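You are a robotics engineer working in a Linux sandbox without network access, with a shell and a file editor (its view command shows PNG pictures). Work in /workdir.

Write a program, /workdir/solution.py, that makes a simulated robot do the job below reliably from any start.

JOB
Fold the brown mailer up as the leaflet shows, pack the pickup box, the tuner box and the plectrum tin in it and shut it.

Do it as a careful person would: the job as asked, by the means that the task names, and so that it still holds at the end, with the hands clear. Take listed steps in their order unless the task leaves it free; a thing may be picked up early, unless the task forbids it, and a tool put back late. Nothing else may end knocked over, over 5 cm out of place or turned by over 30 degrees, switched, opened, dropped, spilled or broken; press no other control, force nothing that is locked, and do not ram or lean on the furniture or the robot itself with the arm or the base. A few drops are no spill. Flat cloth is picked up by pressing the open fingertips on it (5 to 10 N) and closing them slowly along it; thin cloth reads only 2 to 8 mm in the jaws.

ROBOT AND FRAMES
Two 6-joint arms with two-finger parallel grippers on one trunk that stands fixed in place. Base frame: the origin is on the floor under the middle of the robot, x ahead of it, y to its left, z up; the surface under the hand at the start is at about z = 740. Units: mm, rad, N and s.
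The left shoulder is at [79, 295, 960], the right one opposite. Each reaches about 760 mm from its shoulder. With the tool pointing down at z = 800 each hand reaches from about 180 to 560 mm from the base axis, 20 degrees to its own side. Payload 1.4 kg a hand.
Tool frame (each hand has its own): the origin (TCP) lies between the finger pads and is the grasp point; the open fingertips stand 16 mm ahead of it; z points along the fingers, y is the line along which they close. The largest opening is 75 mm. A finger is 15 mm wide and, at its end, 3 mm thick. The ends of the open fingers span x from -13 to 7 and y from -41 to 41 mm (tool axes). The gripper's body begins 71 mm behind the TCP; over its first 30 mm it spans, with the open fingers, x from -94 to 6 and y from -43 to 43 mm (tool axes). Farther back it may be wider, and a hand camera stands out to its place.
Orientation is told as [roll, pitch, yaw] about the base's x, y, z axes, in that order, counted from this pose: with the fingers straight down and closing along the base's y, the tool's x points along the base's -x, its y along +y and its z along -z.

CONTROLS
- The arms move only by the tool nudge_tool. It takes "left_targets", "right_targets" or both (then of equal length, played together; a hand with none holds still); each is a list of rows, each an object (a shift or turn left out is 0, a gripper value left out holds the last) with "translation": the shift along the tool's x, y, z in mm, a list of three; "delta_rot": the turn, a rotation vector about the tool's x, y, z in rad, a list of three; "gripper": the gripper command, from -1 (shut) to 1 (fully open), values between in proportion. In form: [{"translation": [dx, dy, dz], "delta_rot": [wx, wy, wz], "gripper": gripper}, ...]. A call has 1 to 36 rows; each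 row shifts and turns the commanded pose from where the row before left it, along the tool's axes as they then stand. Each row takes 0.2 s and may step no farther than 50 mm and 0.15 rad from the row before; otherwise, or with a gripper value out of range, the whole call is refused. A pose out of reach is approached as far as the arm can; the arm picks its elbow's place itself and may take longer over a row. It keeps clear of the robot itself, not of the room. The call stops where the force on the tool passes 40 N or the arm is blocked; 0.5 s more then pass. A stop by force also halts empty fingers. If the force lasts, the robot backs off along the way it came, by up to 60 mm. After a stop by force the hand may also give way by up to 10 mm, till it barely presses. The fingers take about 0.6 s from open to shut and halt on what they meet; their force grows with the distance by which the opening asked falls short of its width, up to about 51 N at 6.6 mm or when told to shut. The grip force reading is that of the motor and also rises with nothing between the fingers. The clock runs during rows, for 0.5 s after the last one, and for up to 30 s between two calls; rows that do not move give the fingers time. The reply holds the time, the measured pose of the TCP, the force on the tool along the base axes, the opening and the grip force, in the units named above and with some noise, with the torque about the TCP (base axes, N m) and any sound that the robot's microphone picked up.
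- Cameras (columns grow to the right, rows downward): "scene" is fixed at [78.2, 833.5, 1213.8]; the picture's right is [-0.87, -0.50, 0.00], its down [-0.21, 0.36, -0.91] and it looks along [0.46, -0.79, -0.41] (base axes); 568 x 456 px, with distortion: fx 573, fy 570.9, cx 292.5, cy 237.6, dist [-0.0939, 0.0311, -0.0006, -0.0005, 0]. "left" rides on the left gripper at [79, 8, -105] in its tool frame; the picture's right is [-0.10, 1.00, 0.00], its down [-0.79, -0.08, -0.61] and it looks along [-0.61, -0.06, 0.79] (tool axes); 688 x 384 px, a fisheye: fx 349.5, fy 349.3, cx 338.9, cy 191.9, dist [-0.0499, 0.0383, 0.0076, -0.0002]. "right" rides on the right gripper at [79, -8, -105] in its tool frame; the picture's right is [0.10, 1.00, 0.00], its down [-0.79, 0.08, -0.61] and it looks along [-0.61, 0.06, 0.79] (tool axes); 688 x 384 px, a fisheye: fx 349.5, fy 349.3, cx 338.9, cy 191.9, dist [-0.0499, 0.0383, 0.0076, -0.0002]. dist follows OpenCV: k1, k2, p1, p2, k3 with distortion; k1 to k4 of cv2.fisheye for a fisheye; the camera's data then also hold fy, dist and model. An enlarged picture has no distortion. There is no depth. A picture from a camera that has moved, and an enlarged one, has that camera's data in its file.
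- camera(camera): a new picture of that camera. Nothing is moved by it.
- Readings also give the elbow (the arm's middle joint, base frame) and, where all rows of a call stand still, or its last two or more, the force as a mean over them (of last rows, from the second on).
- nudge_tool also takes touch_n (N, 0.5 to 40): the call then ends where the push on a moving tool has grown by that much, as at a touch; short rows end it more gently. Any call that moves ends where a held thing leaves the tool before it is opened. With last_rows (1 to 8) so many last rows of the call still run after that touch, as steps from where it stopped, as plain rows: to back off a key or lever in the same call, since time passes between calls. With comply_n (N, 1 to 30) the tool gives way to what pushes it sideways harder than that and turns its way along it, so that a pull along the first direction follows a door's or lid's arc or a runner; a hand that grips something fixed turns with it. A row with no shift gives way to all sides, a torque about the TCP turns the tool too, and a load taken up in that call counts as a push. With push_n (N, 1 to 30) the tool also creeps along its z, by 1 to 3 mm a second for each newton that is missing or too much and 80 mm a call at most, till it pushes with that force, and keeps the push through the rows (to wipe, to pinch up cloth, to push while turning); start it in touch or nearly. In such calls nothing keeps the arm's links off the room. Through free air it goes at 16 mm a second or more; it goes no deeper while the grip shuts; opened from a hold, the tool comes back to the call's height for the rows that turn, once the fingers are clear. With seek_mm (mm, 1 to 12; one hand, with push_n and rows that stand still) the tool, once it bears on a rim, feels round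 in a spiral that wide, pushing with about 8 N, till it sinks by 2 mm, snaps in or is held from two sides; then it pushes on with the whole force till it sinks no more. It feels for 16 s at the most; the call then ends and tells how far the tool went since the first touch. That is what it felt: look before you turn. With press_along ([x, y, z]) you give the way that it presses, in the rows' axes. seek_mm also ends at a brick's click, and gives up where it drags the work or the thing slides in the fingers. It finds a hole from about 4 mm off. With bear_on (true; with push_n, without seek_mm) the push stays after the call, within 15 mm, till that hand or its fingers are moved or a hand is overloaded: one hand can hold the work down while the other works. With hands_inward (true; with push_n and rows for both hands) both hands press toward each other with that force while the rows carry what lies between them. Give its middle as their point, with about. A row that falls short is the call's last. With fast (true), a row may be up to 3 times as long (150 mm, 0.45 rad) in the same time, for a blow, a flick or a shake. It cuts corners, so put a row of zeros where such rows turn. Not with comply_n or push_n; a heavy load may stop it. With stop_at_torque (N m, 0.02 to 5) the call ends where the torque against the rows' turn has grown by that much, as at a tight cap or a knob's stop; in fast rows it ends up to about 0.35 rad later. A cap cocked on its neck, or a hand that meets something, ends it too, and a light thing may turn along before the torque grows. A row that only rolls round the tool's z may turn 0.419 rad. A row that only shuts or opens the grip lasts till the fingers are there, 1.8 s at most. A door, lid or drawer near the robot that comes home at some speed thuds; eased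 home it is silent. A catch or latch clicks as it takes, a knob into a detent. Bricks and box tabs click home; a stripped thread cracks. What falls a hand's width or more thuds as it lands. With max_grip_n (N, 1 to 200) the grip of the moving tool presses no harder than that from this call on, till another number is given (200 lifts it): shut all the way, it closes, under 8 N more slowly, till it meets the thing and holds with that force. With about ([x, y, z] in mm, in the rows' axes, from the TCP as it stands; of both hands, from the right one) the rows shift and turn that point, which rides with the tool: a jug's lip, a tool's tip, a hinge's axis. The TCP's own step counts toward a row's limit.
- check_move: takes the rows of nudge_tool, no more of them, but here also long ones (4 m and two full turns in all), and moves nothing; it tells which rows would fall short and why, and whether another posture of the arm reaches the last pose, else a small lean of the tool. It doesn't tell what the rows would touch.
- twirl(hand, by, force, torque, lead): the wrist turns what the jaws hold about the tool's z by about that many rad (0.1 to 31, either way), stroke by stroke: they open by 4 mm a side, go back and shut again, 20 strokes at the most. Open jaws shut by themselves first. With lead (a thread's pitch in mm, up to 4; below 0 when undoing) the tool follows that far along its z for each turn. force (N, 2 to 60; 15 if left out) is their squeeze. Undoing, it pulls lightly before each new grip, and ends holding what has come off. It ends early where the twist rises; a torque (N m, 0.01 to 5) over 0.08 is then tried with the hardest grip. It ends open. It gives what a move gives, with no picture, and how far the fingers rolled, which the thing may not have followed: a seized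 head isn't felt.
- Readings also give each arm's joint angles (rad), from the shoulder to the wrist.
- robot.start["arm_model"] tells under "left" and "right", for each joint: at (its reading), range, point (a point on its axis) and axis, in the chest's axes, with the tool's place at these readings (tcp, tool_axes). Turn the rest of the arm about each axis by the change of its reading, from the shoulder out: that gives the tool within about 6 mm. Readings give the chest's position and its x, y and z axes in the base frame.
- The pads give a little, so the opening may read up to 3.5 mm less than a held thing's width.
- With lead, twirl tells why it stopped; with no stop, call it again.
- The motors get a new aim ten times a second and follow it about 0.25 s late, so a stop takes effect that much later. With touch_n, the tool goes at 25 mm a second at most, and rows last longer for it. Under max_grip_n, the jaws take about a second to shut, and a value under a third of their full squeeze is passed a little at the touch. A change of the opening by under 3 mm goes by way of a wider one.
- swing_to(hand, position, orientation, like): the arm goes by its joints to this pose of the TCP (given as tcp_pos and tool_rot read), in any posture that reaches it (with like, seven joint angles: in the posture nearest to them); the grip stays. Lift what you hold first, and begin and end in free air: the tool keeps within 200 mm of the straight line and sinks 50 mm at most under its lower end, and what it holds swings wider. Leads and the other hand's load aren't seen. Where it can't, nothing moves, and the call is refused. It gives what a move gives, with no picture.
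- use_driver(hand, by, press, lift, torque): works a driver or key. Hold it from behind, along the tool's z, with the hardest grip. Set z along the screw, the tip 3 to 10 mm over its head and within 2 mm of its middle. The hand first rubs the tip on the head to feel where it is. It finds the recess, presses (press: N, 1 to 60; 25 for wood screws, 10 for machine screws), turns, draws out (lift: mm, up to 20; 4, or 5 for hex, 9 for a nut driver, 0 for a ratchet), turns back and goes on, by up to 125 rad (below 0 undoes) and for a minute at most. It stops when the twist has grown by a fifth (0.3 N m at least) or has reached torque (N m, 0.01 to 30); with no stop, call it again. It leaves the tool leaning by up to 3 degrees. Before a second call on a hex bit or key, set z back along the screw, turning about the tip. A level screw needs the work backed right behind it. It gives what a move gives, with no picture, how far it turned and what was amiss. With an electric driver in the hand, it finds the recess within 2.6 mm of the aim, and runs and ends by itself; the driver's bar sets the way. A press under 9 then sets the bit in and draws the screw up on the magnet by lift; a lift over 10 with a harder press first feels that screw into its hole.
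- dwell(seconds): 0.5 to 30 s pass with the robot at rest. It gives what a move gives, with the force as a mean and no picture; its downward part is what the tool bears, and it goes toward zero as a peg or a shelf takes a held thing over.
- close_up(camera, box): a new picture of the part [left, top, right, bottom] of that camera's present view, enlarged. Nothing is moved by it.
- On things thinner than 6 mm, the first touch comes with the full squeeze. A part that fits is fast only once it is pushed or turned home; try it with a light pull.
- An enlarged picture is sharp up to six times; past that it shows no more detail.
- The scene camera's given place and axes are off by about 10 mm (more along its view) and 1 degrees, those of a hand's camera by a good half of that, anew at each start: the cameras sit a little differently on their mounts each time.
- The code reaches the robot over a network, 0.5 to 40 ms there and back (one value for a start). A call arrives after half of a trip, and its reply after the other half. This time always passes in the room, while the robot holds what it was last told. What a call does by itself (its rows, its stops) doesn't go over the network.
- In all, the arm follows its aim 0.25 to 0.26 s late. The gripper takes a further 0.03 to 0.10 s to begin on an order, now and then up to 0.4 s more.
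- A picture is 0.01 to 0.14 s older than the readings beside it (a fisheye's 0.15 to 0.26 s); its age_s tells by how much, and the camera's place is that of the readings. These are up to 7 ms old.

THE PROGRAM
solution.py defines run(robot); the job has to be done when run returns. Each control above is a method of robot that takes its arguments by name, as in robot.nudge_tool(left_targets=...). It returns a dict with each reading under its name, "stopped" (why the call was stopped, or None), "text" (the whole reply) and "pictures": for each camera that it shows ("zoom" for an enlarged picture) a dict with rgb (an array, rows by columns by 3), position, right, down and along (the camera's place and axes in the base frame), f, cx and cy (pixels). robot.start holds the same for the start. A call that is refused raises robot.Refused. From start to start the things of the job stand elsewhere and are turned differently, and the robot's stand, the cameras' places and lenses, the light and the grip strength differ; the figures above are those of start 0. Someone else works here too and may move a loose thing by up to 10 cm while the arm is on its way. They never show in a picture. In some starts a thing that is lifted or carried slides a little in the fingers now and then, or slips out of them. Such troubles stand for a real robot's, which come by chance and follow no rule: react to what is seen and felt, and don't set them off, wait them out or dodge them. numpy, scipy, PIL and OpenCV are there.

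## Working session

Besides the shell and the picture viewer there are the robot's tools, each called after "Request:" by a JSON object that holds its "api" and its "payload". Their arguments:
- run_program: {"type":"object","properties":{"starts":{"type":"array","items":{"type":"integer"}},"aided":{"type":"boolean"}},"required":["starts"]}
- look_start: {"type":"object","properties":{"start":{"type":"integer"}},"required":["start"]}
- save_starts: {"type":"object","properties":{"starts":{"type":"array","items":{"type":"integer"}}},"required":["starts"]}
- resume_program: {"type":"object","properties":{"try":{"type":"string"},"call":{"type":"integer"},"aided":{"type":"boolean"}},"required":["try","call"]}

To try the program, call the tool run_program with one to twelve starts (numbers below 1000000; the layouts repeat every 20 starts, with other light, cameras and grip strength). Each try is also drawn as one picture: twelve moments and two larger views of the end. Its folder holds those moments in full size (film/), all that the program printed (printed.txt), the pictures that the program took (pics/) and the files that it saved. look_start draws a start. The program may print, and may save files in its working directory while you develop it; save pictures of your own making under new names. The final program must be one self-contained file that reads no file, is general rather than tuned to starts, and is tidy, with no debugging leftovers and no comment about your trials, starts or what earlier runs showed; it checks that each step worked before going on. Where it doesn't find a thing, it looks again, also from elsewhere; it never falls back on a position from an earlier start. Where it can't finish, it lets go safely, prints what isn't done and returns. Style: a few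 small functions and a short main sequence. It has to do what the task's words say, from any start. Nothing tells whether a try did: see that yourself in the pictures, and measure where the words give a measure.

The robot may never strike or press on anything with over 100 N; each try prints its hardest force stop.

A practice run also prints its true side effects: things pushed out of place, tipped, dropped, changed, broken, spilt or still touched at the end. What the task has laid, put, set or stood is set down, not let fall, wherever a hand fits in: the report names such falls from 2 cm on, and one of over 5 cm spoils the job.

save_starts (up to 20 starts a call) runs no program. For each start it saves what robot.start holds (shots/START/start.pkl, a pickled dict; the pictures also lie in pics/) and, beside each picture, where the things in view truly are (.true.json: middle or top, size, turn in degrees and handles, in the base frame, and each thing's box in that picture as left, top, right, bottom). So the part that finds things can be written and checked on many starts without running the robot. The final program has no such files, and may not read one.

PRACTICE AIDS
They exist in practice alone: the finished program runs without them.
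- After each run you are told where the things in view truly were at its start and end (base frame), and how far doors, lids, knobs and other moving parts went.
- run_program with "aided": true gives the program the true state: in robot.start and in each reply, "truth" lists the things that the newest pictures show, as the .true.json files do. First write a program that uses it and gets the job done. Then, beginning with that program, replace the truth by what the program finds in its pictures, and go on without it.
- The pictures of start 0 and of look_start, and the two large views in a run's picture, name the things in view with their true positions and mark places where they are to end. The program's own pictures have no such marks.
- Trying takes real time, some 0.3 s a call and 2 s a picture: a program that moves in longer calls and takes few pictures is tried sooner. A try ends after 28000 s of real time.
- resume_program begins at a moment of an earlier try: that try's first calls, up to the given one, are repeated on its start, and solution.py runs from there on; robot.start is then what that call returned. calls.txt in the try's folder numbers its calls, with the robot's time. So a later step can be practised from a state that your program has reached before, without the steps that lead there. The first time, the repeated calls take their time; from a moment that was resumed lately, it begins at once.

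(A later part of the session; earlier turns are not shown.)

```bash
cd /workdir; cat src/d_blank.py src/e_fold.py
```

```text
# ---------------------------------------------------------------- the flat blank

OUTLINE = [(-119, 12), (-119, 85), (-117, 87), (-115.5, 109), (-101, 132), (-58.5, 132), (-54.5, 128), (-52.5, 133),
           (-52.5, 156), (-48.3, 157), (-45.5, 229), (45.5, 229), (48.3, 157), (52.5, 156), (52.5, 133), (54.5, 128),
           (58.5, 132), (101, 132), (115.5, 109), (117, 87), (123, 80), (127.5, 97), (140.5, 115), (163, 135.5),
           (191, 135.5), (211, 77.5), (218.9, 77.5), (221, 72.3), (263, 72.3), (275, 66), (280.5, 55), (280.5, 0)]
CREASES = [((-51.5, 0), (-51.5, 80)), ((51.5, 0), (51.5, 80)), ((119.3, 0), (119.3, 72)), ((218.9, 0), (218.9, 68)),
           ((-48, 88), (-16, 88)), ((48, 88), (16, 88)), ((60, 85), (112, 85)), ((-60, 85), (-112, 85)),
           ((128, 77.1), (205, 77.1))]
STEP_FILTER = vec(-1, -1, -1, -1, -1, -.5, 0, .5, 1, 1, 1, 1, 1) / 5.5
LINE_FILTER = vec(1, 1, .6, 0, -.6, -1.2, -1.6, -1.2, -.6, 0, .6, 1, 1) / 5.2


def spread(segments, spacing, height):
    """Points spread along level segments, and the normals to their left."""
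    points, normals = [], []
    for a, b in np.array(list(segments), float):
        count = int(np.linalg.norm(b - a) // spacing)
        for k in range(count):
            points.append([*a + (b - a) * (k + .5) / count, height])
            normals.append(np.cross((0, 0, 1), [*unit(b - a), 0]))
    return np.array(points), np.array(normals)


def along(segments):
    """Points along segments of the blank's left half and of its mirror image, and their normals."""
    return [np.vstack([half, half * [1, -1, 1]]) for half in spread(segments, 6, 3)]


EDGE_POINTS, EDGE_NORMALS = along(zip(OUTLINE, OUTLINE[1:]))
CREASE_POINTS, CREASE_NORMALS = along(CREASES)


def search_blank(view):
    """Likely places (x, y, yaw) of the flat blank, best first: its outline is less warm than the wood."""
    xs, ys = np.arange(-150, 900, 4), np.arange(-520, 540, 4)
    top = view.sample(view.browns()[0], grid(xs, ys, TABLE + 3))
    slopes = [cv2.GaussianBlur(np.nan_to_num(np.clip(g, -.03, .03)), (0, 0), 1.3) for g in np.gradient(top)]
    found = []
    for yaw in range(-51, 52, 3):
        R = turn((0, 0, 1), yaw)
        cells = np.round(EDGE_POINTS @ R.T / 4).astype(int)
        score = sum(n[0] * slopes[0][82 + i:166 + i, 76 + j:188 + j] + n[1] * slopes[1][82 + i:166 + i, 76 + j:188 + j]
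                    for (i, j, _), n in zip(cells, EDGE_NORMALS @ R.T))
        i, j = np.unravel_index(score.argmax(), score.shape)
        found.append((score[i, j], xs[82 + i], ys[76 + j], yaw))
    return [place[1:] for place in sorted(found, reverse=True)[:3]]


def fit_blank(view, box, reaches=(16, 12, 8, 5, 3, 3)):
    """The camera's pose in the box's axes, from the blank's edges and creases, and how many points agree."""
    warmth, light = view.browns()
    points, normals = np.vstack([EDGE_POINTS, CREASE_POINTS]), np.vstack([EDGE_NORMALS, CREASE_NORMALS])
    tangents, is_edge = np.cross((0, 0, 1), normals), np.arange(len(points)) < len(EDGE_POINTS)
    guess, x = inverse(box) @ view.pose, np.zeros(6)
    for reach in reaches:
        pose, across = guess @ offset(x), np.arange(-reach - 3, reach + 3.1, .5)
        strips = (points[:, None, None] + normals[:, None, None] * across[:, None, None]
                  + tangents[:, None, None] * vec(-2, 0, 2)[:, None])
        windows = [np.lib.stride_tricks.sliding_window_view(view.sample(image, strips, pose).mean(2), 13, 1)
                   for image in (warmth, light)]
        shifts, good = peaks(np.where(is_edge[:, None], windows[0] @ STEP_FILTER, windows[1] @ LINE_FILTER), .015)
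        if good.sum() < 30:
            return pose, 0
        seen = (points + normals * (shifts / 2 - reach)[:, None])[good]
        px = view.pixels(seen, pose)
        way = (view.pixels(seen + tangents[good], pose) - px)[:, ::-1] * [-1, 1]
        way /= np.linalg.norm(way, axis=1)[:, None]
        fit = least_squares(lambda x: np.r_[((view.pixels(points[good], guess @ offset(x)) - px) * way).sum(1),
                                            x / vec(40, 40, 40, .15, .15, .15)],
                            x, loss='cauchy', f_scale=reach / 5, x_scale=vec(1, 1, 1, .003, .003, .003))
        x = fit.x
    return guess @ offset(x), int((abs(fit.fun[:-6]) < 1).sum())


def peaks(responses, least):
    """Where each row peaks, between its samples, and whether that peak can be trusted."""
    rows, filled = np.arange(len(responses)), np.nan_to_num(responses)
    best = filled.argmax(1)
    k = np.clip(best, 1, filled.shape[1] - 2)
    before, top, after = filled[rows, k - 1], filled[rows, k], filled[rows, k + 1]
    good = (np.isfinite(responses).mean(1) > .7) & (top > least) & (k == best)
    return k + (before - after) / np.minimum(before + after - 2 * top, -1e-6) / 2, good


def flat_place(T):
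    return vec(*T[:2, 3], np.degrees(np.arctan2(T[1, 0], T[0, 0])))


def sight_blank(view, guess=None):
    """The camera's pose in the box's axes, or None if the flat blank is not made out."""
    pose, agreeing = fit_blank(view, guess) if guess is not None else (None, 0)
    if agreeing < 170:
        pose, agreeing = max((fit_blank(view, on_table(*place)) for place in search_blank(view)), key=lambda f: f[1])
    note('sight', agreeing)
    return pose if agreeing >= 170 else None


def adjust(rig, sights, box):
    """Fit both arms' errors and the blank's place to all sights; gives the blank's frame and each sight's miss."""
    def misses(x):
        errors, box = {LEFT: x[:18], RIGHT: x[18:36]}, on_table(*x[36:])
        moves = [inverse(box @ seen) @ view.arm.true_camera(view.joints, view.given, errors[view.arm.side])
                 for view, seen in sights]
        return np.array([np.r_[apply(T, (0, 0, 200)) - (0, 0, 200), 150 * rotvec(T[:3, :3])] for T in moves]) * 2

    spread = np.tile(Arm.SPREAD, 2)
    x = np.r_[rig[LEFT].errors, rig[RIGHT].errors, flat_place(box)]
    x = least_squares(lambda x: np.r_[misses(x).ravel(), x[:36] / spread], x, loss='soft_l1', f_scale=2,
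                      x_scale=np.r_[spread, 10, 10, 2], ftol=1e-4).x
    rig[LEFT].errors, rig[RIGHT].errors = x[:18], x[18:36]
    return on_table(*x[36:]), np.linalg.norm(misses(x), axis=1) / 2


def parked(side):
    return frame(pointing((0, 0, -1), (-1, 0, 0)), (300, 300 * side, 985)), 75


def survey_poses(side, box):
    """Varied poses from which a hand's camera sees the middle of the blank."""
    target = apply(box, (40, 0, 0))
    for ahead, inward, roll, distance in ((0, 5, 0, 200), (-12, 10, -35, 150), (-5, 40, 0, 170), (25, 30, 30, 170),
                                          (20, 35, 90, 170), (0, 5, 70, 130), (30, -5, 10, 130)):
        R = turn((1, 0, 0), -side * inward) @ turn((0, 1, 0), -ahead) @ turn((0, 0, 1), -side * roll) @ parked(side)[0][:3, :3]
        T = tool(target, R, vec(15, 0, 0) + distance * vec(-.25, 0, .97))
        T[:3, 3] = np.maximum(T[:3, 3], (285, -np.inf, TABLE + 85))
        yield T


def calibrate(rig):
    """Look at the flat blank from many sides, learn the arms' errors from it and give its frame."""
    rig.move({side: [parked(side)] for side in NAME})
    sights, box = [], None
    for side in NAME:
        overview = frame(pointing((0, -.1 * side, -1), (-1, 0, 0)), (340, 70 * side, 965))
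        rig.go(side, overview)
        view = rig.look(side)
        seen = sight_blank(view)
        if seen is not None:
            sights.append((view, seen))
            box = adjust(rig, sights, view.pose @ inverse(seen))[0]
        for T in survey_poses(side, box):
            if rig[side].reaches(T) and rig.go(side, T):
                view = rig.look(side)
                seen = sight_blank(view, box)
                if seen is not None:
                    sights.append((view, seen))
        box, misses = adjust(rig, sights, box)
        middle = apply(box, grid(np.arange(-45, 110, 5), np.arange(-70, 70, 5), 3))
        rig[side].card = np.nanmedian([[view.sample(image, middle) for image in (view.warmth, view.redness)]
                                       for view, _ in sights if view.arm.side == side], (0, 2, 3))
        note('cal', flat_place(box), misses, np.degrees(rig[side].errors[:6]), rig[side].errors[6:9], rig[side].errors[12:15])
        rig.go(side, parked(side))
    return box


# ---------------------------------------------------------------- folding

CARD = 3.0
DOWN, FREE = vec(0, 0, -1), np.zeros(3)


def leaning(side, inward=0, ahead=0, camera=(-1, 0, 0)):
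    """Tool axes (box axes) for a hand on one side, its fingers slanting inward and toward the lid."""
    return pointing(vec(np.tan(np.radians(ahead)), -side * np.tan(np.radians(inward)), -1), vec(*camera) * (1, side, 1))


def lowest_tip(R, opening):
    """The corner of the fingertips that is nearest to the table."""
    corners = vec(*[(x, y * (opening / 2 + 2), 16) for x in (-7, 3) for y in (-1, 1)])
    heights = corners @ R[2]
    return corners[heights < heights.min() + .5].mean(0)


def lowest_pad(R, opening):
    """The lowest point of the edge that ends the lower finger's pad."""
    corners = vec(*[(x, y * opening / 2, 16) for x in (-7, 3) for y in (-1, 1)])
    heights = corners @ R[2]
    return corners[heights < heights.min() + .5].mean(0)


class Crease:
    """A hinge in the box's axes: its middle, the way that its panel runs when unfolded, and the way that it rises."""

    def __init__(self, middle, flat, rising=(0, 0, 1)):
        self.middle, self.flat, self.rising = vec(*middle), vec(*flat), vec(*rising)

    def along(self, angle):
        return self.flat * cos(angle) + self.rising * sin(angle)

    def at(self, angle, reach, v=0, behind=CARD / 2):
        """A point on the panel's outer face, shifted by v to the left."""
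        return self.middle + reach * self.along(angle) - behind * self.along(angle + 90) + (0, v, 0)

    def force(self, angle, onward):
        return onward * self.along(angle + 90)

    def turned(self, box, angle):
        """The move of the room that turns the panel by an angle."""
        return box @ hinge(self.middle, np.cross(self.flat, self.rising), angle) @ inverse(box)


FRONT, BACK = Crease((-51.5, 0, 1.5), (-1, 0, 0)), Crease((51.5, 0, 1.5), (1, 0, 0))


class Hand:
    """A hand that works on the box with one point of its fingers, in the box's axes."""

    def __init__(self, rig, side, box, R, point=TIP):
        self.rig, self.side, self.box, self.R, self.point = rig, side, box, R, vec(*point)

    def at(self, place, force=FREE, R=None):
        return self.box @ tool(vec(*place), self.R if R is None else R, self.point), self.box[:3, :3] @ force

    def go(self, *path, **options):
        return self.rig.go(self.side, *path, **options)

    @property
    def place(self):
        return apply(inverse(self.box) @ self.rig[self.side].pose, self.point)


def hold_down(rig, side, box, place, inward=25, ahead=0, opening=0, force=21, brace=FREE, entry=None):
    """Press the fingertips on the card, so that the other hand can work on it; gives the way out again.

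    With an entry the hand comes down at that u, leaning away from the lid, whose top edge its wrist would meet.
    """
    R = leaning(side, inward, ahead, (0, 1, 0))
    tilted, over = (R, place) if entry is None else (leaning(side, inward, 16, (0, 1, 0)), (entry, place[1]))
    hand = Hand(rig, side, box, R, lowest_tip(R, opening))
    way = [(*hand.at((*over, 105), R=tilted), 0), (*hand.at((*over, 16), R=tilted), 0), (*hand.at((*place, 13)), opening)]
    hand.go(*way)
    hand.go(hand.at((*place, CARD - 1)), force * DOWN, force * DOWN + brace, step=10, tag='hold')
    return side, way[::-1]


def let_up(rig, hold):
    side, way = hold
    rig.go(side, FREE, step=12)
    rig.go(side, way[0], step=12)
    rig.go(side, *way[1:])


def carry(rig, side, moves, **options):
    """Take the hand through moves of the room, each counted from where the hand is now."""
    start = rig[side].goal
    return rig.go(side, *[move @ start for move in moves], **options)


def stand_by(rig, side, box):
    """Bring a working hand out to the side of the box."""
    rig.go(side, box @ tool(vec(-45, side * 195, 130), leaning(side, 25, 10)), free=True)


def set_crease(rig):
    """A crease that is kept bent for a while springs back less."""
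    rig.take(rig.robot.dwell(seconds=25))


def pinch_panel(rig, side, box, u, root, length, top):
    """Take hold of a flat panel's outer edge: one fingertip pushes against the edge and rises, lets go and slides under."""
    inward, edge = vec(0, -side, 0), vec(u, side * (root + length), 0)
    crease = Crease((u, side * root, CARD / 2), -inward)
    for lean, margin in ((45, 6), (50, 9), (42, 9), (48, 12)):
        R, start = leaning(side, lean), edge - margin * inward
        hand = Hand(rig, side, box, R, lowest_pad(R, 24))
        hand.go((*hand.at(start + (0, 0, 50)), 24), hand.at(start + (0, 0, 10)))
        hand.go(hand.at(start), 5 * DOWN, step=8)
        hand.go(2 * DOWN, hand.at(edge, 2 * DOWN + 3 * inward), hand.at(edge, 3 * DOWN + 8 * inward), step=1.5, tag='in')
        hand.go(*[hand.at(crease.at(angle, length, behind=0), np.interp(angle, (30, 60), (8, 4)) * inward)
                  for angle in np.linspace(0, top, 5)], step=6, tag='pried')
        hand.go(FREE, hand.at(crease.at(top, length + 15, side * top * .6)), hand.at(start + (0, 0, 6)), step=15, tag='let')
        hand.go(hand.at(edge + 20 * inward + (0, 0, 6)), hand.at(crease.at(45, length - 20)), step=8)
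        hand.point = TIP
        hand.go((*hand.at(crease.at(45, length - 20, behind=0), R=leaning(side, 45)), 0), step=3, rest=2, tag='pinch')
        if rig[side].width > 1:
            return
    raise Failed('a flat panel could not be lifted')


def grip_edge(hand, place, opening=60, distance=105):
    """Slip the open fingers over an edge and shut them."""
    pose = hand.at(place)[0]
    hand.go((backed(pose, distance), opening), pose, step=30, free=True)
    hand.go(20, 0, rest=2, tag='gripped')
    if hand.rig[hand.side].width < 1:
        raise Failed('the card is not in the fingers')


def pinch_wing(rig, side, box, angles):
    if angles[NAME[side] + ' wing'] > 18:
        return grip_edge(Hand(rig, side, box, leaning(side, 45)), (177, side * 104, 28), 52, 70)
    holder = hold_down(rig, -side, frame(p=apply(box, (150, -side * 50, 0))), (0, 0), 18, 10, opening=20, force=22)
    pinch_panel(rig, side, box, 177, 77.1, 58.4, 35)
    let_up(rig, holder)


def start_walls(rig, side, box):
    """With a wing in the hand, bend the front and the back wall so far that a finger fits under each."""
    holder = hold_down(rig, -side, box, (-72, -side * 40), ahead=-10, opening=20, force=18)
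    carry(rig, side, [FRONT.turned(box, -angle) for angle in (10, 20, 30, 40, 28, 16)], step=20, tag='front')
    let_up(rig, holder)
    carry(rig, side, [FRONT.turned(box, angle) for angle in (8, 16)], step=20)
    holder = hold_down(rig, -side, box, (-25, -side * 30), opening=20)
    carry(rig, side, [BACK.turned(box, angle) for angle in (15, 30, 45, 58, 70)], step=20, tag='back')
    set_crease(rig)
    carry(rig, side, [BACK.turned(box, angle) for angle in (-14, -28)], step=20, tag='eased')
    let_up(rig, holder)


def fold_back(rig, side, box, angles):
    """Push the back wall far over with the fingers' straight edge, so that it springs back to upright."""
    def at(angle, reach, v, force=0):
        return hand.at(BACK.at(angle, reach, side * v), BACK.force(angle, force))

    holder = hold_down(rig, -side, box, (-31, 0), inward=20, ahead=min(44, 44 - (381 - box[0, 3]) / 3), force=18)
    hand, start = Hand(rig, side, box, leaning(side, 45), (4, 0, 16)), min(angles['back'] - 7, 55)
    hand.go((*at(start + 8, 110, 185), 0), at(start, 105, 160), at(start + 1, 105, 110), step=25, tag='under')
    stages = ((40, 105, 90, .5), (54, 100, 72, 1), (66, 88, 66, 1.3), (80, 68, 66, 2), (95, 60, 66, 2.5), (110, 61, 66, 3.5),
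              (125, 62, 66, 4), (138, 63, 66, 6), (149, 63, 66, 12))
    hand.go(*[at(*stage) for stage in stages if stage[0] > start + 3], step=12, rest=3, tag='back')
    set_crease(rig)
    hand.go(*[at(angle, 55, 66) for angle in (136, 113, 90, 68)], hand.at(BACK.at(66, 55, side * 190) + (0, 0, 50)), step=20, tag='off')
    let_up(rig, holder)


def fold_front(rig, side, box):
    """Hook a finger under the front wall's edge and push the wall far over."""
    holder = hold_down(rig, -side, box, (29, -side * 8), inward=40, force=22, brace=vec(-3, 0, 0), entry=0)
    R = leaning(side, 30, 20, (0, 1, 0))
    hand = Hand(rig, side, box, R)

    def at(angle, reach, opening, v, force=FREE):
        hand.point = lowest_pad(R, opening)
        return *hand.at(FRONT.at(angle, reach, side * v), force), opening

    hand.go((*hand.at((-100, side * 110, 110)), 60), at(30, 85, 60, 24), at(4, 76, 60, 24))
    hand.go(at(4, 63, 60, 24, vec(4, 0, 0)), at(12, 61, 60, 24, vec(5, 0, 1)), at(25, 58, 55, 24, vec(5, 0, 1)),
            at(45, 55, 45, 30, vec(4, 0, 1)), step=8, tag='a45')
    hand.go(*[at(angle, 53, 24, v, FRONT.force(angle, force)) for angle, v, force in ((70, 48, 2.5), (95, 64, 2.5), (120, 70, 3), (143, 70, 6))],
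            step=12, rest=3, tag='front')
    set_crease(rig)
    hand.go(at(135, 55, 24, 70), at(110, 58, 30, 70), at(90, 60, 30, 70), at(78, 62, 30, 70), at(78, 110, 30, 70), step=20, tag='off')
    let_up(rig, holder)


def hold_open(rig, side, box):
    """Hold the floor down with open fingers, which also keep the front and back walls from leaning in."""
    return hold_down(rig, side, box, (0, side * 34), inward=30, opening=56, entry=4)


def hold_wall(rig, side, box, angles):
    """Grip the front wall, stand it upright and press the box down by it; gives the way out again."""
    hand, u = Hand(rig, side, box, leaning(side, 42, 0, (0, 1, 0))), FRONT.at(angles['front'], 50)[0] + 3
    hand.go((*hand.at((u, side * 80, 115)), 56), hand.at((u, side * 40, 44)), step=30)
    hand.go((*hand.at((-56, side * 40, 44)), 24), (*hand.at((-51.5, side * 40, 44)), 0), step=6, rest=2, tag='grip')
    if rig[side].width < 1:
        raise Failed('the front wall is not in the fingers')
    hand.go(22 * DOWN, step=10, tag='hold')
    return side, [(*hand.at((-54, side * 40, 44)), 36), hand.at((-56, side * 80, 115))]


def ear_hand(rig, side, box, wall):
    return Hand(rig, side, box, leaning(side, 33, 12, (-.25, -1, 0)) if wall is FRONT else leaning(side, 35, 0, (-.1, -1, 0)))


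def fold_ear(rig, side, box, wall, lean=66):
    """Push an ear round till it points into the box. The wall gives way to the push, first inward, then outward."""
    def ear(tilt):
        return Crease(wall.at(tilt, 32, side * 85, 0), (0, side, 0), wall.along(tilt + 90))

    hand, flat = ear_hand(rig, side, box, wall), ear(min(lean, 66))
    hand.go((*hand.at(flat.at(0, 85, behind=22) + (0, 0, 50)), 0), hand.at(flat.at(0, 60, behind=22) + (0, 0, 15)),
            hand.at(flat.at(0, 33, behind=20) + (0, 0, 8)), step=30)
    stages = ((10, 84, 1), (40, 86, 1.5), (70, 85, 1.7), (100, 78, 2), (125, 70, 2.5), (142, 64, 3.5))
    hand.go(*[hand.at(ear(tilt).at(angle, 33, behind=4), ear(tilt).force(angle, force)) for angle, tilt, force in stages], step=10, rest=2, tag='ear')
    set_crease(rig)
    hand.go(*[hand.at(ear(tilt).at(angle, 34, behind=4)) for angle, tilt in ((130, 66), (100, 70), (75, 70), (60, 70))],
            hand.at(ear(70).at(55, 34, side * 60, 4) + (0, 0, 30)), step=20, tag='off')


def fold_side(rig, side, box, angles):
    """Raise a side against the ears and roll its inner wall over them. A side that is already curled is taken between open fingers."""
    outer, inner = Crease((-26, side * 88, 1.5), (0, side, 0)), Crease((0, side * 85, 71), (0, 0, 1), (0, -side, 0))
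    rise, curl = angles[NAME[side] + ' outer'], angles[NAME[side] + ' top'] + angles[NAME[side] + ' inner']
    if rise + curl < 30:
        pinch_panel(rig, side, box, -26, 135, 94, 60)
        carry(rig, side, [outer.turned(box, angle) for angle in (15, 30, 45)], step=20, tag='carried')
        rig.go(side, 30, backed(rig[side].goal, 45), step=15, tag='released')
    opening, under = (74, outer.at(np.clip(rise - 8, 7, 15), 62)) if curl > 60 else (0, outer.at(15, 100))
    hand = Hand(rig, side, box, leaning(side, 45), (0, side * opening / 2, 16))
    hand.go((*hand.at(outer.at(45, 185)), opening), hand.at(outer.at(15, 160)), hand.at(under), step=25, tag='under')
    hand.go(*[hand.at(outer.at(angle, 60, behind=4), outer.force(angle, force), leaning(side, inward, ahead))
              for angle, force, inward, ahead in ((40, 1.5, 45, 10), (60, 1.5, 45, 20), (75, 2, 40, 28), (90, 3, 40, 28))], step=12, tag='s90')

    def at(angle, reach, opening, force, inward=0, onward=1):
        hand.R = leaning(side, inward, 33 + 13 * onward)
        hand.point = vec(-2, -side * opening / 2, 16)
        return *hand.at(inner.at(angle, reach, behind=5) + (30 * onward - 3, 0, 0), inner.force(angle, force)), opening

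    if curl <= 60:
        hand.go(*[at(*stage) for stage in ((0, 48, 0, 1.5, 35, 0), (30, 48, 30, 1.5, 24, .5), (60, 48, 70, 2, 18), (90, 48, 74, 2, 18))], step=10, tag='half')
    hand.go(*[at(*stage) for stage in ((110, 48, 66, 2, 16), (130, 48, 50, 2, 7), (150, 44, 32, 1), (168, 38, 18, 0))], step=10, tag='rolled')
    lock_side(rig, side, box)


def lock_side(rig, side, box):
    """Keep the double wall shut with the fingertips and press its top down with the palm till the tab clicks."""
    hand, clicks = Hand(rig, side, box, leaning(side, 0, 46)), rig.clicks
    hand.go((*hand.at((28, side * 84.5, 24)), 12), 9.3, step=6, tag='low'); ang(rig, side, 'low')
    if gap(rig[side].pose, rig[side].goal)[0] > 25:
        raise Failed('the double wall is not between the fingers')
    rig[side].contact = PALM
    hand.go(12 * DOWN, step=4, tag='body'); ang(rig, side, 'body')
    for force in (25, 30):
        hand.go((), rest=12, push_n=force, press_along=(-rig[side].pose[2, :3]).tolist(), tag='push'); ang(rig, side, 'body')
        if rig.clicks > clicks:
            break
    hand.go((FREE, 13), step=10); ang(rig, side, 'open')
    rig[side].contact = TIP
    hand.go((*hand.at((25, side * 84.5, 60)), 30), hand.at((15, side * 84.5, 125)), step=15, free=True, tag='off'); ang(rig, side, 'off')


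def flatten_wing(rig, side, box, angles):
    """Squeeze a wing flat with the lid, and stand the back wall upright by it."""
    def at(angle, out, behind):
        R = turn((0, 1, 0), angle - 90).T @ leaning(side, 45, 0, (0, -1, 0))
        return hand.at(BACK.at(angle, 112 + out, side * (70 + out), behind), R=R)

    hand, start = Hand(rig, side, box, None), np.clip(angles['back'] + 5, 65, 85)
    hand.go((*at(start, 75, -12), 75), at(start, 0, -12), step=30, tag='around')
    hand.go((*at(88, 0, 0), 20), (*at(92, 0, 0), 0), step=8, rest=2, tag='flat')
    rig.take(rig.robot.dwell(seconds=15))
    hand.go((*at(86, 0, 0), 40), at(86, 75, 0), step=20, tag='off')
```

```bash
cd /workdir; cat src/f_things.py src/g_lid.py src/y_main.py
```

```text
# ---------------------------------------------------------------- the things

THINGS = {'pickup box': (90, 44, 18), 'tuner box': (64, 46, 17), 'plectrum tin': (59, 39, 16)}


def coloured(view, name):
    """Where a picture surely shows a thing's colour (blue, yellow, red), and how far each pixel leans toward it."""
    w, r = view.tints()
    sure, like = {'pickup box': ((w < -.75) & (r < -.34), -w / .6),
                  'tuner box': ((w - 2 * r > .35) & (w > .3), (w - 2 * r - .02) / .6),
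                  'plectrum tin': ((r > .3) & (r > 1.2 * w + .1), (r - .5 * w - .02) / .28)}[name]
    return cv2.morphologyEx(sure.astype('u1'), cv2.MORPH_CLOSE, np.ones((9, 9))), np.clip(like, 0, 1).astype('f4')


def corners(size):
    return vec(*[(a / 2, b / 2, c) for a in (-1, 1) for b in (-1, 1) for c in (0, 1)]) * size


def sight_thing(view, name, level=0):
    """Fit a thing's outline to each patch of its colour; gives the best as (the share of the outline seen, frame)."""
    size, eye, top, best = THINGS[name], view.pose[:3, 3], TABLE + level + THINGS[name][2], (0, None)
    sure, like = coloured(view, name)

    def on_top(points):
        return eye + (points - eye) * ((top - eye[2]) / (points[:, 2:] - eye[2]))

    def outline(x):
        shape = on_top(apply(on_table(*x), corners(size)) + (0, 0, level))
        ring = cv2.convexHull(shape[:, :2].astype('f4'), clockwise=True)[:, 0]
        return spread(zip(ring, np.roll(ring, -1, 0)), 4, top)

    def search(middle):
        cells, found = np.arange(-120, 121, 2), []
        plan = cv2.GaussianBlur(np.nan_to_num(view.sample(like, grid(cells + middle[0], cells + middle[1], top))).clip(0, .6), (0, 0), .8)
        for yaw in range(0, 180, 6):
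            points, normals = outline((*middle, yaw))
            inner, outer = (np.clip(np.round((points[:, :2] - middle + normals[:, :2] * d) / 2).astype(int) + 42, 0, 84) for d in (-3, 3))
            score = sum(plan[i:i + 37, j:j + 37] - plan[k:k + 37, l:l + 37] for (i, j), (k, l) in zip(inner, outer)) / len(points)
            found.append((score.max(), *middle + 2 * vec(*np.unravel_index(score.argmax(), score.shape)) - 36, yaw))
        return max(found)[1:]

    for contour in cv2.findContours(sure, cv2.RETR_EXTERNAL, cv2.CHAIN_APPROX_SIMPLE)[0]:
        rays = view.rays(contour[:, 0])
        if cv2.contourArea(contour) < 150 or rays[:, 2].max() > -.15:
            continue
        middle, extent, _ = cv2.minAreaRect(on_top(eye + rays)[:, :2].astype('f4'))
        if not .5 < max(extent) / size[0] < 2.5:
            continue
        x = search(vec(*middle))
        for reach in (5, 4, 3):
            points, normals = outline(x)
            strips = points[:, None] + normals[:, None] * np.arange(-reach - 3, reach + 3.1, .5)[:, None]
            shifts, good = peaks(-np.lib.stride_tricks.sliding_window_view(view.sample(like, strips), 13, 1) @ STEP_FILTER, .13)
            if good.sum() < 12:
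                break
            moves = np.c_[normals[:, :2], np.radians(np.cross(points - (*x[:2], 0), normals)[:, 2])][good]
            fit = least_squares(lambda step: moves @ step - (shifts / 2 - reach)[good], np.zeros(3), loss='cauchy', ftol=1e-3)
            x = x + fit.x
        else:
            best = max(best, ((abs(fit.fun) < 2).sum() / len(points), on_table(*x) @ frame(p=(0, 0, level))), key=lambda b: b[0])
    return best


def outside(T, size, points):
    """How far points are from a thing, seen from above."""
    return np.linalg.norm(np.maximum(abs(apply(inverse(T), points)[..., :2]) - vec(*size[:2]) / 2, 0), axis=-1)


class Room:
    """The table: how much room each cell has before something that is neither wood nor card nor one of the things."""
    CELLS = grid(np.arange(100, 900, 5), np.arange(-700, 700, 5), TABLE)

    def __init__(self, views, box, things):
        votes = np.zeros(self.CELLS.shape[:2])
        for view in views:
            w, r = view.tints()
            brown = np.where((abs(w - .15) < .25) & (abs(r - .45 * w) < .1), 1, -1.5).astype('f4') * view.clear()
            for name, T in things.items():
                cv2.fillConvexPoly(brown, cv2.convexHull(view.pixels(apply(T, corners(THINGS[name]) * 1.15)).astype('i4')), .1)
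            steep = (view.pose[2, 3] - TABLE) / np.linalg.norm(self.CELLS - view.pose[:3, 3], axis=2)
            votes += np.nan_to_num(view.sample(brown, self.CELLS)) * steep ** 3
        for name, T in things.items():
            votes[outside(T, THINGS[name], self.CELLS) < 13] = 1
        labels = cv2.connectedComponents(cv2.morphologyEx((votes > 0).astype('u1'), cv2.MORPH_OPEN, np.ones((13, 13))))[1]
        free = labels == self.at(box[:3, 3], labels)
        self.room = 5 * (distance_transform_edt(free) - distance_transform_edt(~free))

    def at(self, points, values=None):
        index = np.clip(np.round((points - self.CELLS[0, 0])[..., :2] / 5).astype(int), 0, np.subtract(self.CELLS.shape[:2], 1))
        return (self.room if values is None else values)[index[..., 0], index[..., 1]]

    def lane(self):
        """The y at which to fold: near the robot's middle, with room for a hand at either end of the blank."""
        ys = np.arange(-90, 91, 5)
        ends = grid(np.arange(310, 430, 10), np.r_[-345:-239:15, 240:291:25], TABLE)
        return max(ys, key=lambda y: np.minimum([self.at(ends + (0, y - more, 0)).min() for more in (0, 30)], 5) @ (1, .4) - .2 * abs(y - 20))


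# ---------------------------------------------------------------- the lid

LEAN = 84
LID = Crease(BACK.at(LEAN, 67.8, behind=0), (1, 0, 0))


def flap_crease(lid):
    return Crease(LID.at(lid, 99.6, behind=0), LID.along(lid), LID.along(lid + 90))


def wing_crease(side):
    return Crease(LID.at(LEAN, 50, side * 77.1, 0), (0, side, 0), LID.along(LEAN + 90))


SLANT = 65


def lid_hand(rig, side, box):
    """A hand that comes at the lid's edge from the side, one finger in front of the lid and one behind."""
    return Hand(rig, side, box, turn((0, 1, 0), 90 - LEAN) @ leaning(side, SLANT, 0, (0, 1, 0)))


def hold_lid(rig, side, box):
    grip_edge(lid_hand(rig, side, box), LID.at(LEAN, 46, side * 68, 0))


def hold_rim(rig, side, box):
    """Press the box down by a side wall's top edge, which lies between the fingertips; gives the way out again."""
    hand = Hand(rig, side, box, leaning(side, 60))
    hand.point = vec(-2, np.sign(hand.R[2, 1]) * 6, 16)
    way = [(*hand.at((0, side * 135, 110)), 12), hand.at((0, side * 95, 77))]
    hand.go(*way, step=30, free=True)
    hand.go(hand.at((0, side * 81, 75)), hand.at((0, side * 81, 69)), box[:3, :3] @ (0, -3 * side, -22), step=6, tag='hold')
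    hand.go((), push_n=20, bear_on=True, press_along=(-rig[side].pose[2, :3]).tolist(), tag='bear')
    return side, way[::-1]


def crease_flap(rig, side, box):
    """Grip the flap and break in the lid's crease and its own."""
    flap, hand = flap_crease(LEAN), lid_hand(rig, side, box)
    grip_edge(hand, flap.at(0, 24, side * 46, 0))
    held = rig[side].goal
    for lid, angle, force in ((84, 25, -2), (84, 55, -2), (78, 90, -3), (100, 60, 1), (115, 45, 2), (126, 40, 3), (118, 42, 0), (109, 44, 0)):
        hand.go((LID.turned(box, lid - LEAN) @ flap.turned(box, angle) @ held, box[:3, :3] @ LID.force(lid, force)), step=15, tag=f'c{lid}')
    hand.go(44, backed(rig[side].goal, 75), step=25, tag='let go')


def fingertip(hand, opening, front=True):
    """The end of the pad of the finger that is nearer to the robot, or of the other one."""
    return vec(0, np.sign(hand.R[0, 1]) * (-1 if front else 1) * opening / 2, 16)


def wing_grip(rig, side, box, angle, opening, force=0, behind=3, reach=38):
    """The waypoint with the front fingertip on a wing's outer face."""
    wing, hand = wing_crease(side), lid_hand(rig, side, box)
    hand.point = fingertip(hand, opening)
    return *hand.at(wing.at(angle, reach, 0, behind), wing.force(angle, force)), opening


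def fold_wing(rig, side, box, angles):
    """Break in a wing's crease, push the wing round with one finger, then squeeze it toward the lid with both."""
    if angles[NAME[side] + ' wing'] < 25:
        grip_edge(lid_hand(rig, side, box), wing_crease(side).at(0, 20, behind=0))
        carry(rig, side, [wing_crease(side).turned(box, angle) for angle in (15, 30, 45, 60, 45, 32)], step=15, tag='bent')
        rig.go(side, 44, backed(rig[side].goal, 65), step=25, tag='let go')
    rig.go(side, wing_grip(rig, side, box, 0, 40, behind=15, reach=90), wing_grip(rig, side, box, 0, 40, behind=12), step=30, free=True, tag='behind')
    rig.go(side, *[wing_grip(rig, side, box, angle, opening, 1.2 * (angle < 130), 6 if angle < 60 else 2)
                   for angle, opening in ((40, 45), (70, 55), (100, 52), (120, 42), (140, 31), (160, 17))], step=10, tag='round')
    rig.go(side, (*wing_grip(rig, side, box, 175, 7)[:2], 0), step=5, rest=2, tag='squeezed')
    note('   N', rig.reply[NAME[side] + '_grasp_force'])


def leave_wings(rig, box):
    rig.move({side: [wing_grip(rig, side, box, angle, opening) for angle, opening in ((140, 33), (110, 50), (80, 55))]
              + [wing_grip(rig, side, box, 80, 55, behind=60)] for side in NAME}, step=15, tag='off')


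def shut_lid(rig, side, box):
    """Lead the flap round with the front finger, take lid and flap down between both, and press the lid home with the rear one."""
    hand = Hand(rig, side, box, None)

    def at(place, ahead, opening, force, front=True):
        hand.R = leaning(side, 32, ahead, (0, 1, 0))
        hand.point = fingertip(hand, opening, front)
        return *hand.at(place, force), opening

    def on_flap(lid, angle, ahead, force, reach=45, behind=2):
        return at(flap_crease(lid).at(angle, reach, 0, behind), ahead, 74, flap_crease(lid).force(angle, force))

    def on_both(lid, angle, reach):
        front = flap_crease(lid).at(angle, 43, 0, 2)
        u, _, w = LID.at(lid, reach, 0, 2) - front
        return at(front - (2, 0, 0), np.degrees(np.arctan2(w, u)), np.hypot(u, w), vec(1, 0, -2.5))

    def on_lid(lid, reach, ahead, opening, force, behind=2):
        return at(LID.at(lid, reach, 0, behind), ahead, opening, LID.force(lid, force), False)

    above = on_flap(106, 44, 0, 0, 54, 18)
    hand.go((frame(p=box[:3, 1] * side * 110) @ above[0], 74), above, step=30, free=True, tag='above')
    hand.go(on_flap(118, 50, 0, .7), on_flap(128, 64, -2, 1), step=8, tag='s128')
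    for stage in ((131, 80, 68), (134, 94, 64), (137, 106, 60), (141, 114, 57), (148, 114, 55), (155, 113, 54)):
        hand.go(on_both(*stage), step=5, tag=f'v{stage[0]}')
    hand.go(on_lid(160, 54, 15, 66, 4), step=6, tag='off flap')
    hand.go(on_lid(168, 55, 3, 74, 4), on_lid(180, 58, 0, 74, 6), step=8, tag='pressed')
    hand.go(on_lid(180, 58, 0, 74, 0, 100), step=15, tag='off')


# ---------------------------------------------------------------- the job

def draw_back(rig):
    """Let go and take both hands out of the work, along their fingers."""
    for side, arm in rig.arms.items():
        arm.relax()
        for way in (arm.width + 14 * (arm.width > 1), backed(arm.goal, 35), frame(p=(0, 0, 30)) @ backed(arm.goal, 80)):
            try:
                rig.go(side, way, step=15)
            except Failed:
                continue


def attempt(rig, bench, job, step, done):
    """Take a step till a look shows that it has worked."""
    for count in range(S.get('tries', 4)):
        note('==', job, count, rig.reply['time_s']); S['job'] = job; mark(rig, bench)
        try:
            step()
        except Failed as trouble:
            note('TROUBLE', str(trouble)[:150]); shot(rig, 'trouble', (0, 0, 70), 190)
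            draw_back(rig)
        bench.look(rig)
        if done(bench.angles):
            return
    raise Failed(job)


def in_the_way(rig, bench):
    """The things that lie where the work will be, the worst first, and the map of that."""
    spare = keep_out(bench, pry_side(rig, bench.box))
    margins = {name: bench.room.at(footprint(name, T), spare).min() for name, T in bench.things.items()}
    return sorted((name for name in margins if margins[name] < 3), key=margins.get), spare


def make_room(rig, bench):
    names, spare = in_the_way(rig, bench)
    for name in names:
        put_aside(rig, bench, pick(rig, bench, name, 0), spare)


def drag(rig, bench, side, target):
    """Slide the mailer to a place by the panel that a hand holds."""
    for _ in range(3):
        bench.look(rig, -side)
        if np.less(gap(bench.box, target), (9, .06)).all():
            return
        carry(rig, side, [blend(bench.box, target, share) @ inverse(bench.box) for share in (.25, .5, .75, 1)], step=12, tag='dragged')
        bench.box = target


def restation(rig, bench):
    """Bring a mailer that has strayed back to its station, by its raised lid."""
    if np.greater(gap(bench.box, bench.station), (22, .17)).any():
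        side = LEFT if bench.angles['left wing'] < bench.angles['right wing'] else RIGHT
        hold_lid(rig, side, bench.box)
        drag(rig, bench, side, bench.station)
        rig.go(side, 44, backed(rig[side].goal, 105), step=25)
        bench.look(rig)


def raise_back(rig, bench):
    side = pry_side(rig, bench.box)
    if bench.angles['back'] < 18:
        pinch_wing(rig, side, bench.box, bench.angles)
        drag(rig, bench, side, flat_station(bench))
        start_walls(rig, side, bench.box)
        drag(rig, bench, side, bench.station)
        rig.go(side, 56, backed(rig[side].goal, 55), step=15)
        bench.look(rig)
    fold_back(rig, side, bench.box, bench.angles)


def raise_front(rig, bench):
    restation(rig, bench)
    fold_front(rig, RIGHT, bench.box)


def turn_ears(rig, bench, side):
    restation(rig, bench)
    holder = hold_open(rig, -side, bench.box)
    bench.look(rig, side)
    for name, wall in (('front', FRONT), ('back', BACK)):
        if bench.angles[f'{NAME[side]} {name} ear'] < 72:
            fold_ear(rig, side, bench.box, wall, bench.angles[name])
    stand_by(rig, side, bench.box)
    let_up(rig, holder)


def raise_side(rig, bench, side):
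    restation(rig, bench)
    holder = hold_wall(rig, -side, bench.box, bench.angles)
    bench.look(rig, side)
    if bench.angles[NAME[side] + ' outer'] < 30:
        flatten_wing(rig, side, bench.box, bench.angles)
        bench.look(rig, side)
    fold_side(rig, side, bench.box, bench.angles)
    stand_by(rig, side, bench.box)
    let_up(rig, holder)


def pack(rig, bench, name):
    restation(rig, bench)
    hold = pick(rig, bench, name, 20)
    if not hold.packs:
        put_aside(rig, bench, hold, keep_out(bench))
        hold = pick(rig, bench, name, 100)
    if hold.packs and put_in(rig, bench, hold, CARD + sum(size[2] for key, size in THINGS.items() if key not in bench.things)):
        del bench.things[name]


def fold_wings(rig, bench):
    fresh = max(bench.angles['left wing'], bench.angles['right wing']) < 25
    if fresh:
        restation(rig, bench)
        hold_lid(rig, LEFT, bench.box)
        bench.look(rig, RIGHT)
    fold_wing(rig, RIGHT, bench.box, bench.angles)
    if fresh:
        rig.go(LEFT, 40, backed(rig[LEFT].goal, 95), step=25, free=True)
    bench.look(rig, LEFT)
    fold_wing(rig, LEFT, bench.box, bench.angles)
    set_crease(rig)
    leave_wings(rig, bench.box)


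def shut(rig, bench):
    holder = hold_rim(rig, LEFT, bench.box)
    bench.look(rig, RIGHT)
    if bench.angles['flap'] < 20:
        crease_flap(rig, RIGHT, bench.box)
        bench.look(rig, RIGHT)
    shut_lid(rig, RIGHT, bench.box)
    let_up(rig, holder)
    rig.go(RIGHT, bench.box @ tool(vec(-60, -60, 225), leaning(RIGHT, 35, 10, (0, 1, 0))))


def steps(rig, bench):
    """The job's steps: what each is, how it is taken and how to tell that it has worked."""
    yield 'making room', lambda: make_room(rig, bench), lambda a: not in_the_way(rig, bench)[0]
    yield 'the back wall', lambda: raise_back(rig, bench), lambda a: a['back'] > 72
    yield 'the front wall', lambda: raise_front(rig, bench), lambda a: a['front'] > 72
    for side, name in NAME.items():
        yield f'the {name} ears', lambda: turn_ears(rig, bench, side), lambda a: min(a[name + ' front ear'], a[name + ' back ear']) >= 72
    for side, name in reversed(NAME.items()):
        yield f'the {name} side', lambda: raise_side(rig, bench, side), lambda a: a[name + ' outer'] > 80 and a[name + ' inner'] > 70
    for thing in THINGS:
        yield f'packing the {thing}', lambda: pack(rig, bench, thing), lambda a: thing not in bench.things
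    yield "the lid's wings", lambda: fold_wings(rig, bench), lambda a: min(a['left wing'], a['right wing']) > 88
    yield 'shutting the lid', lambda: shut(rig, bench), lambda a: a['back'] + a['lid'] > 170
```

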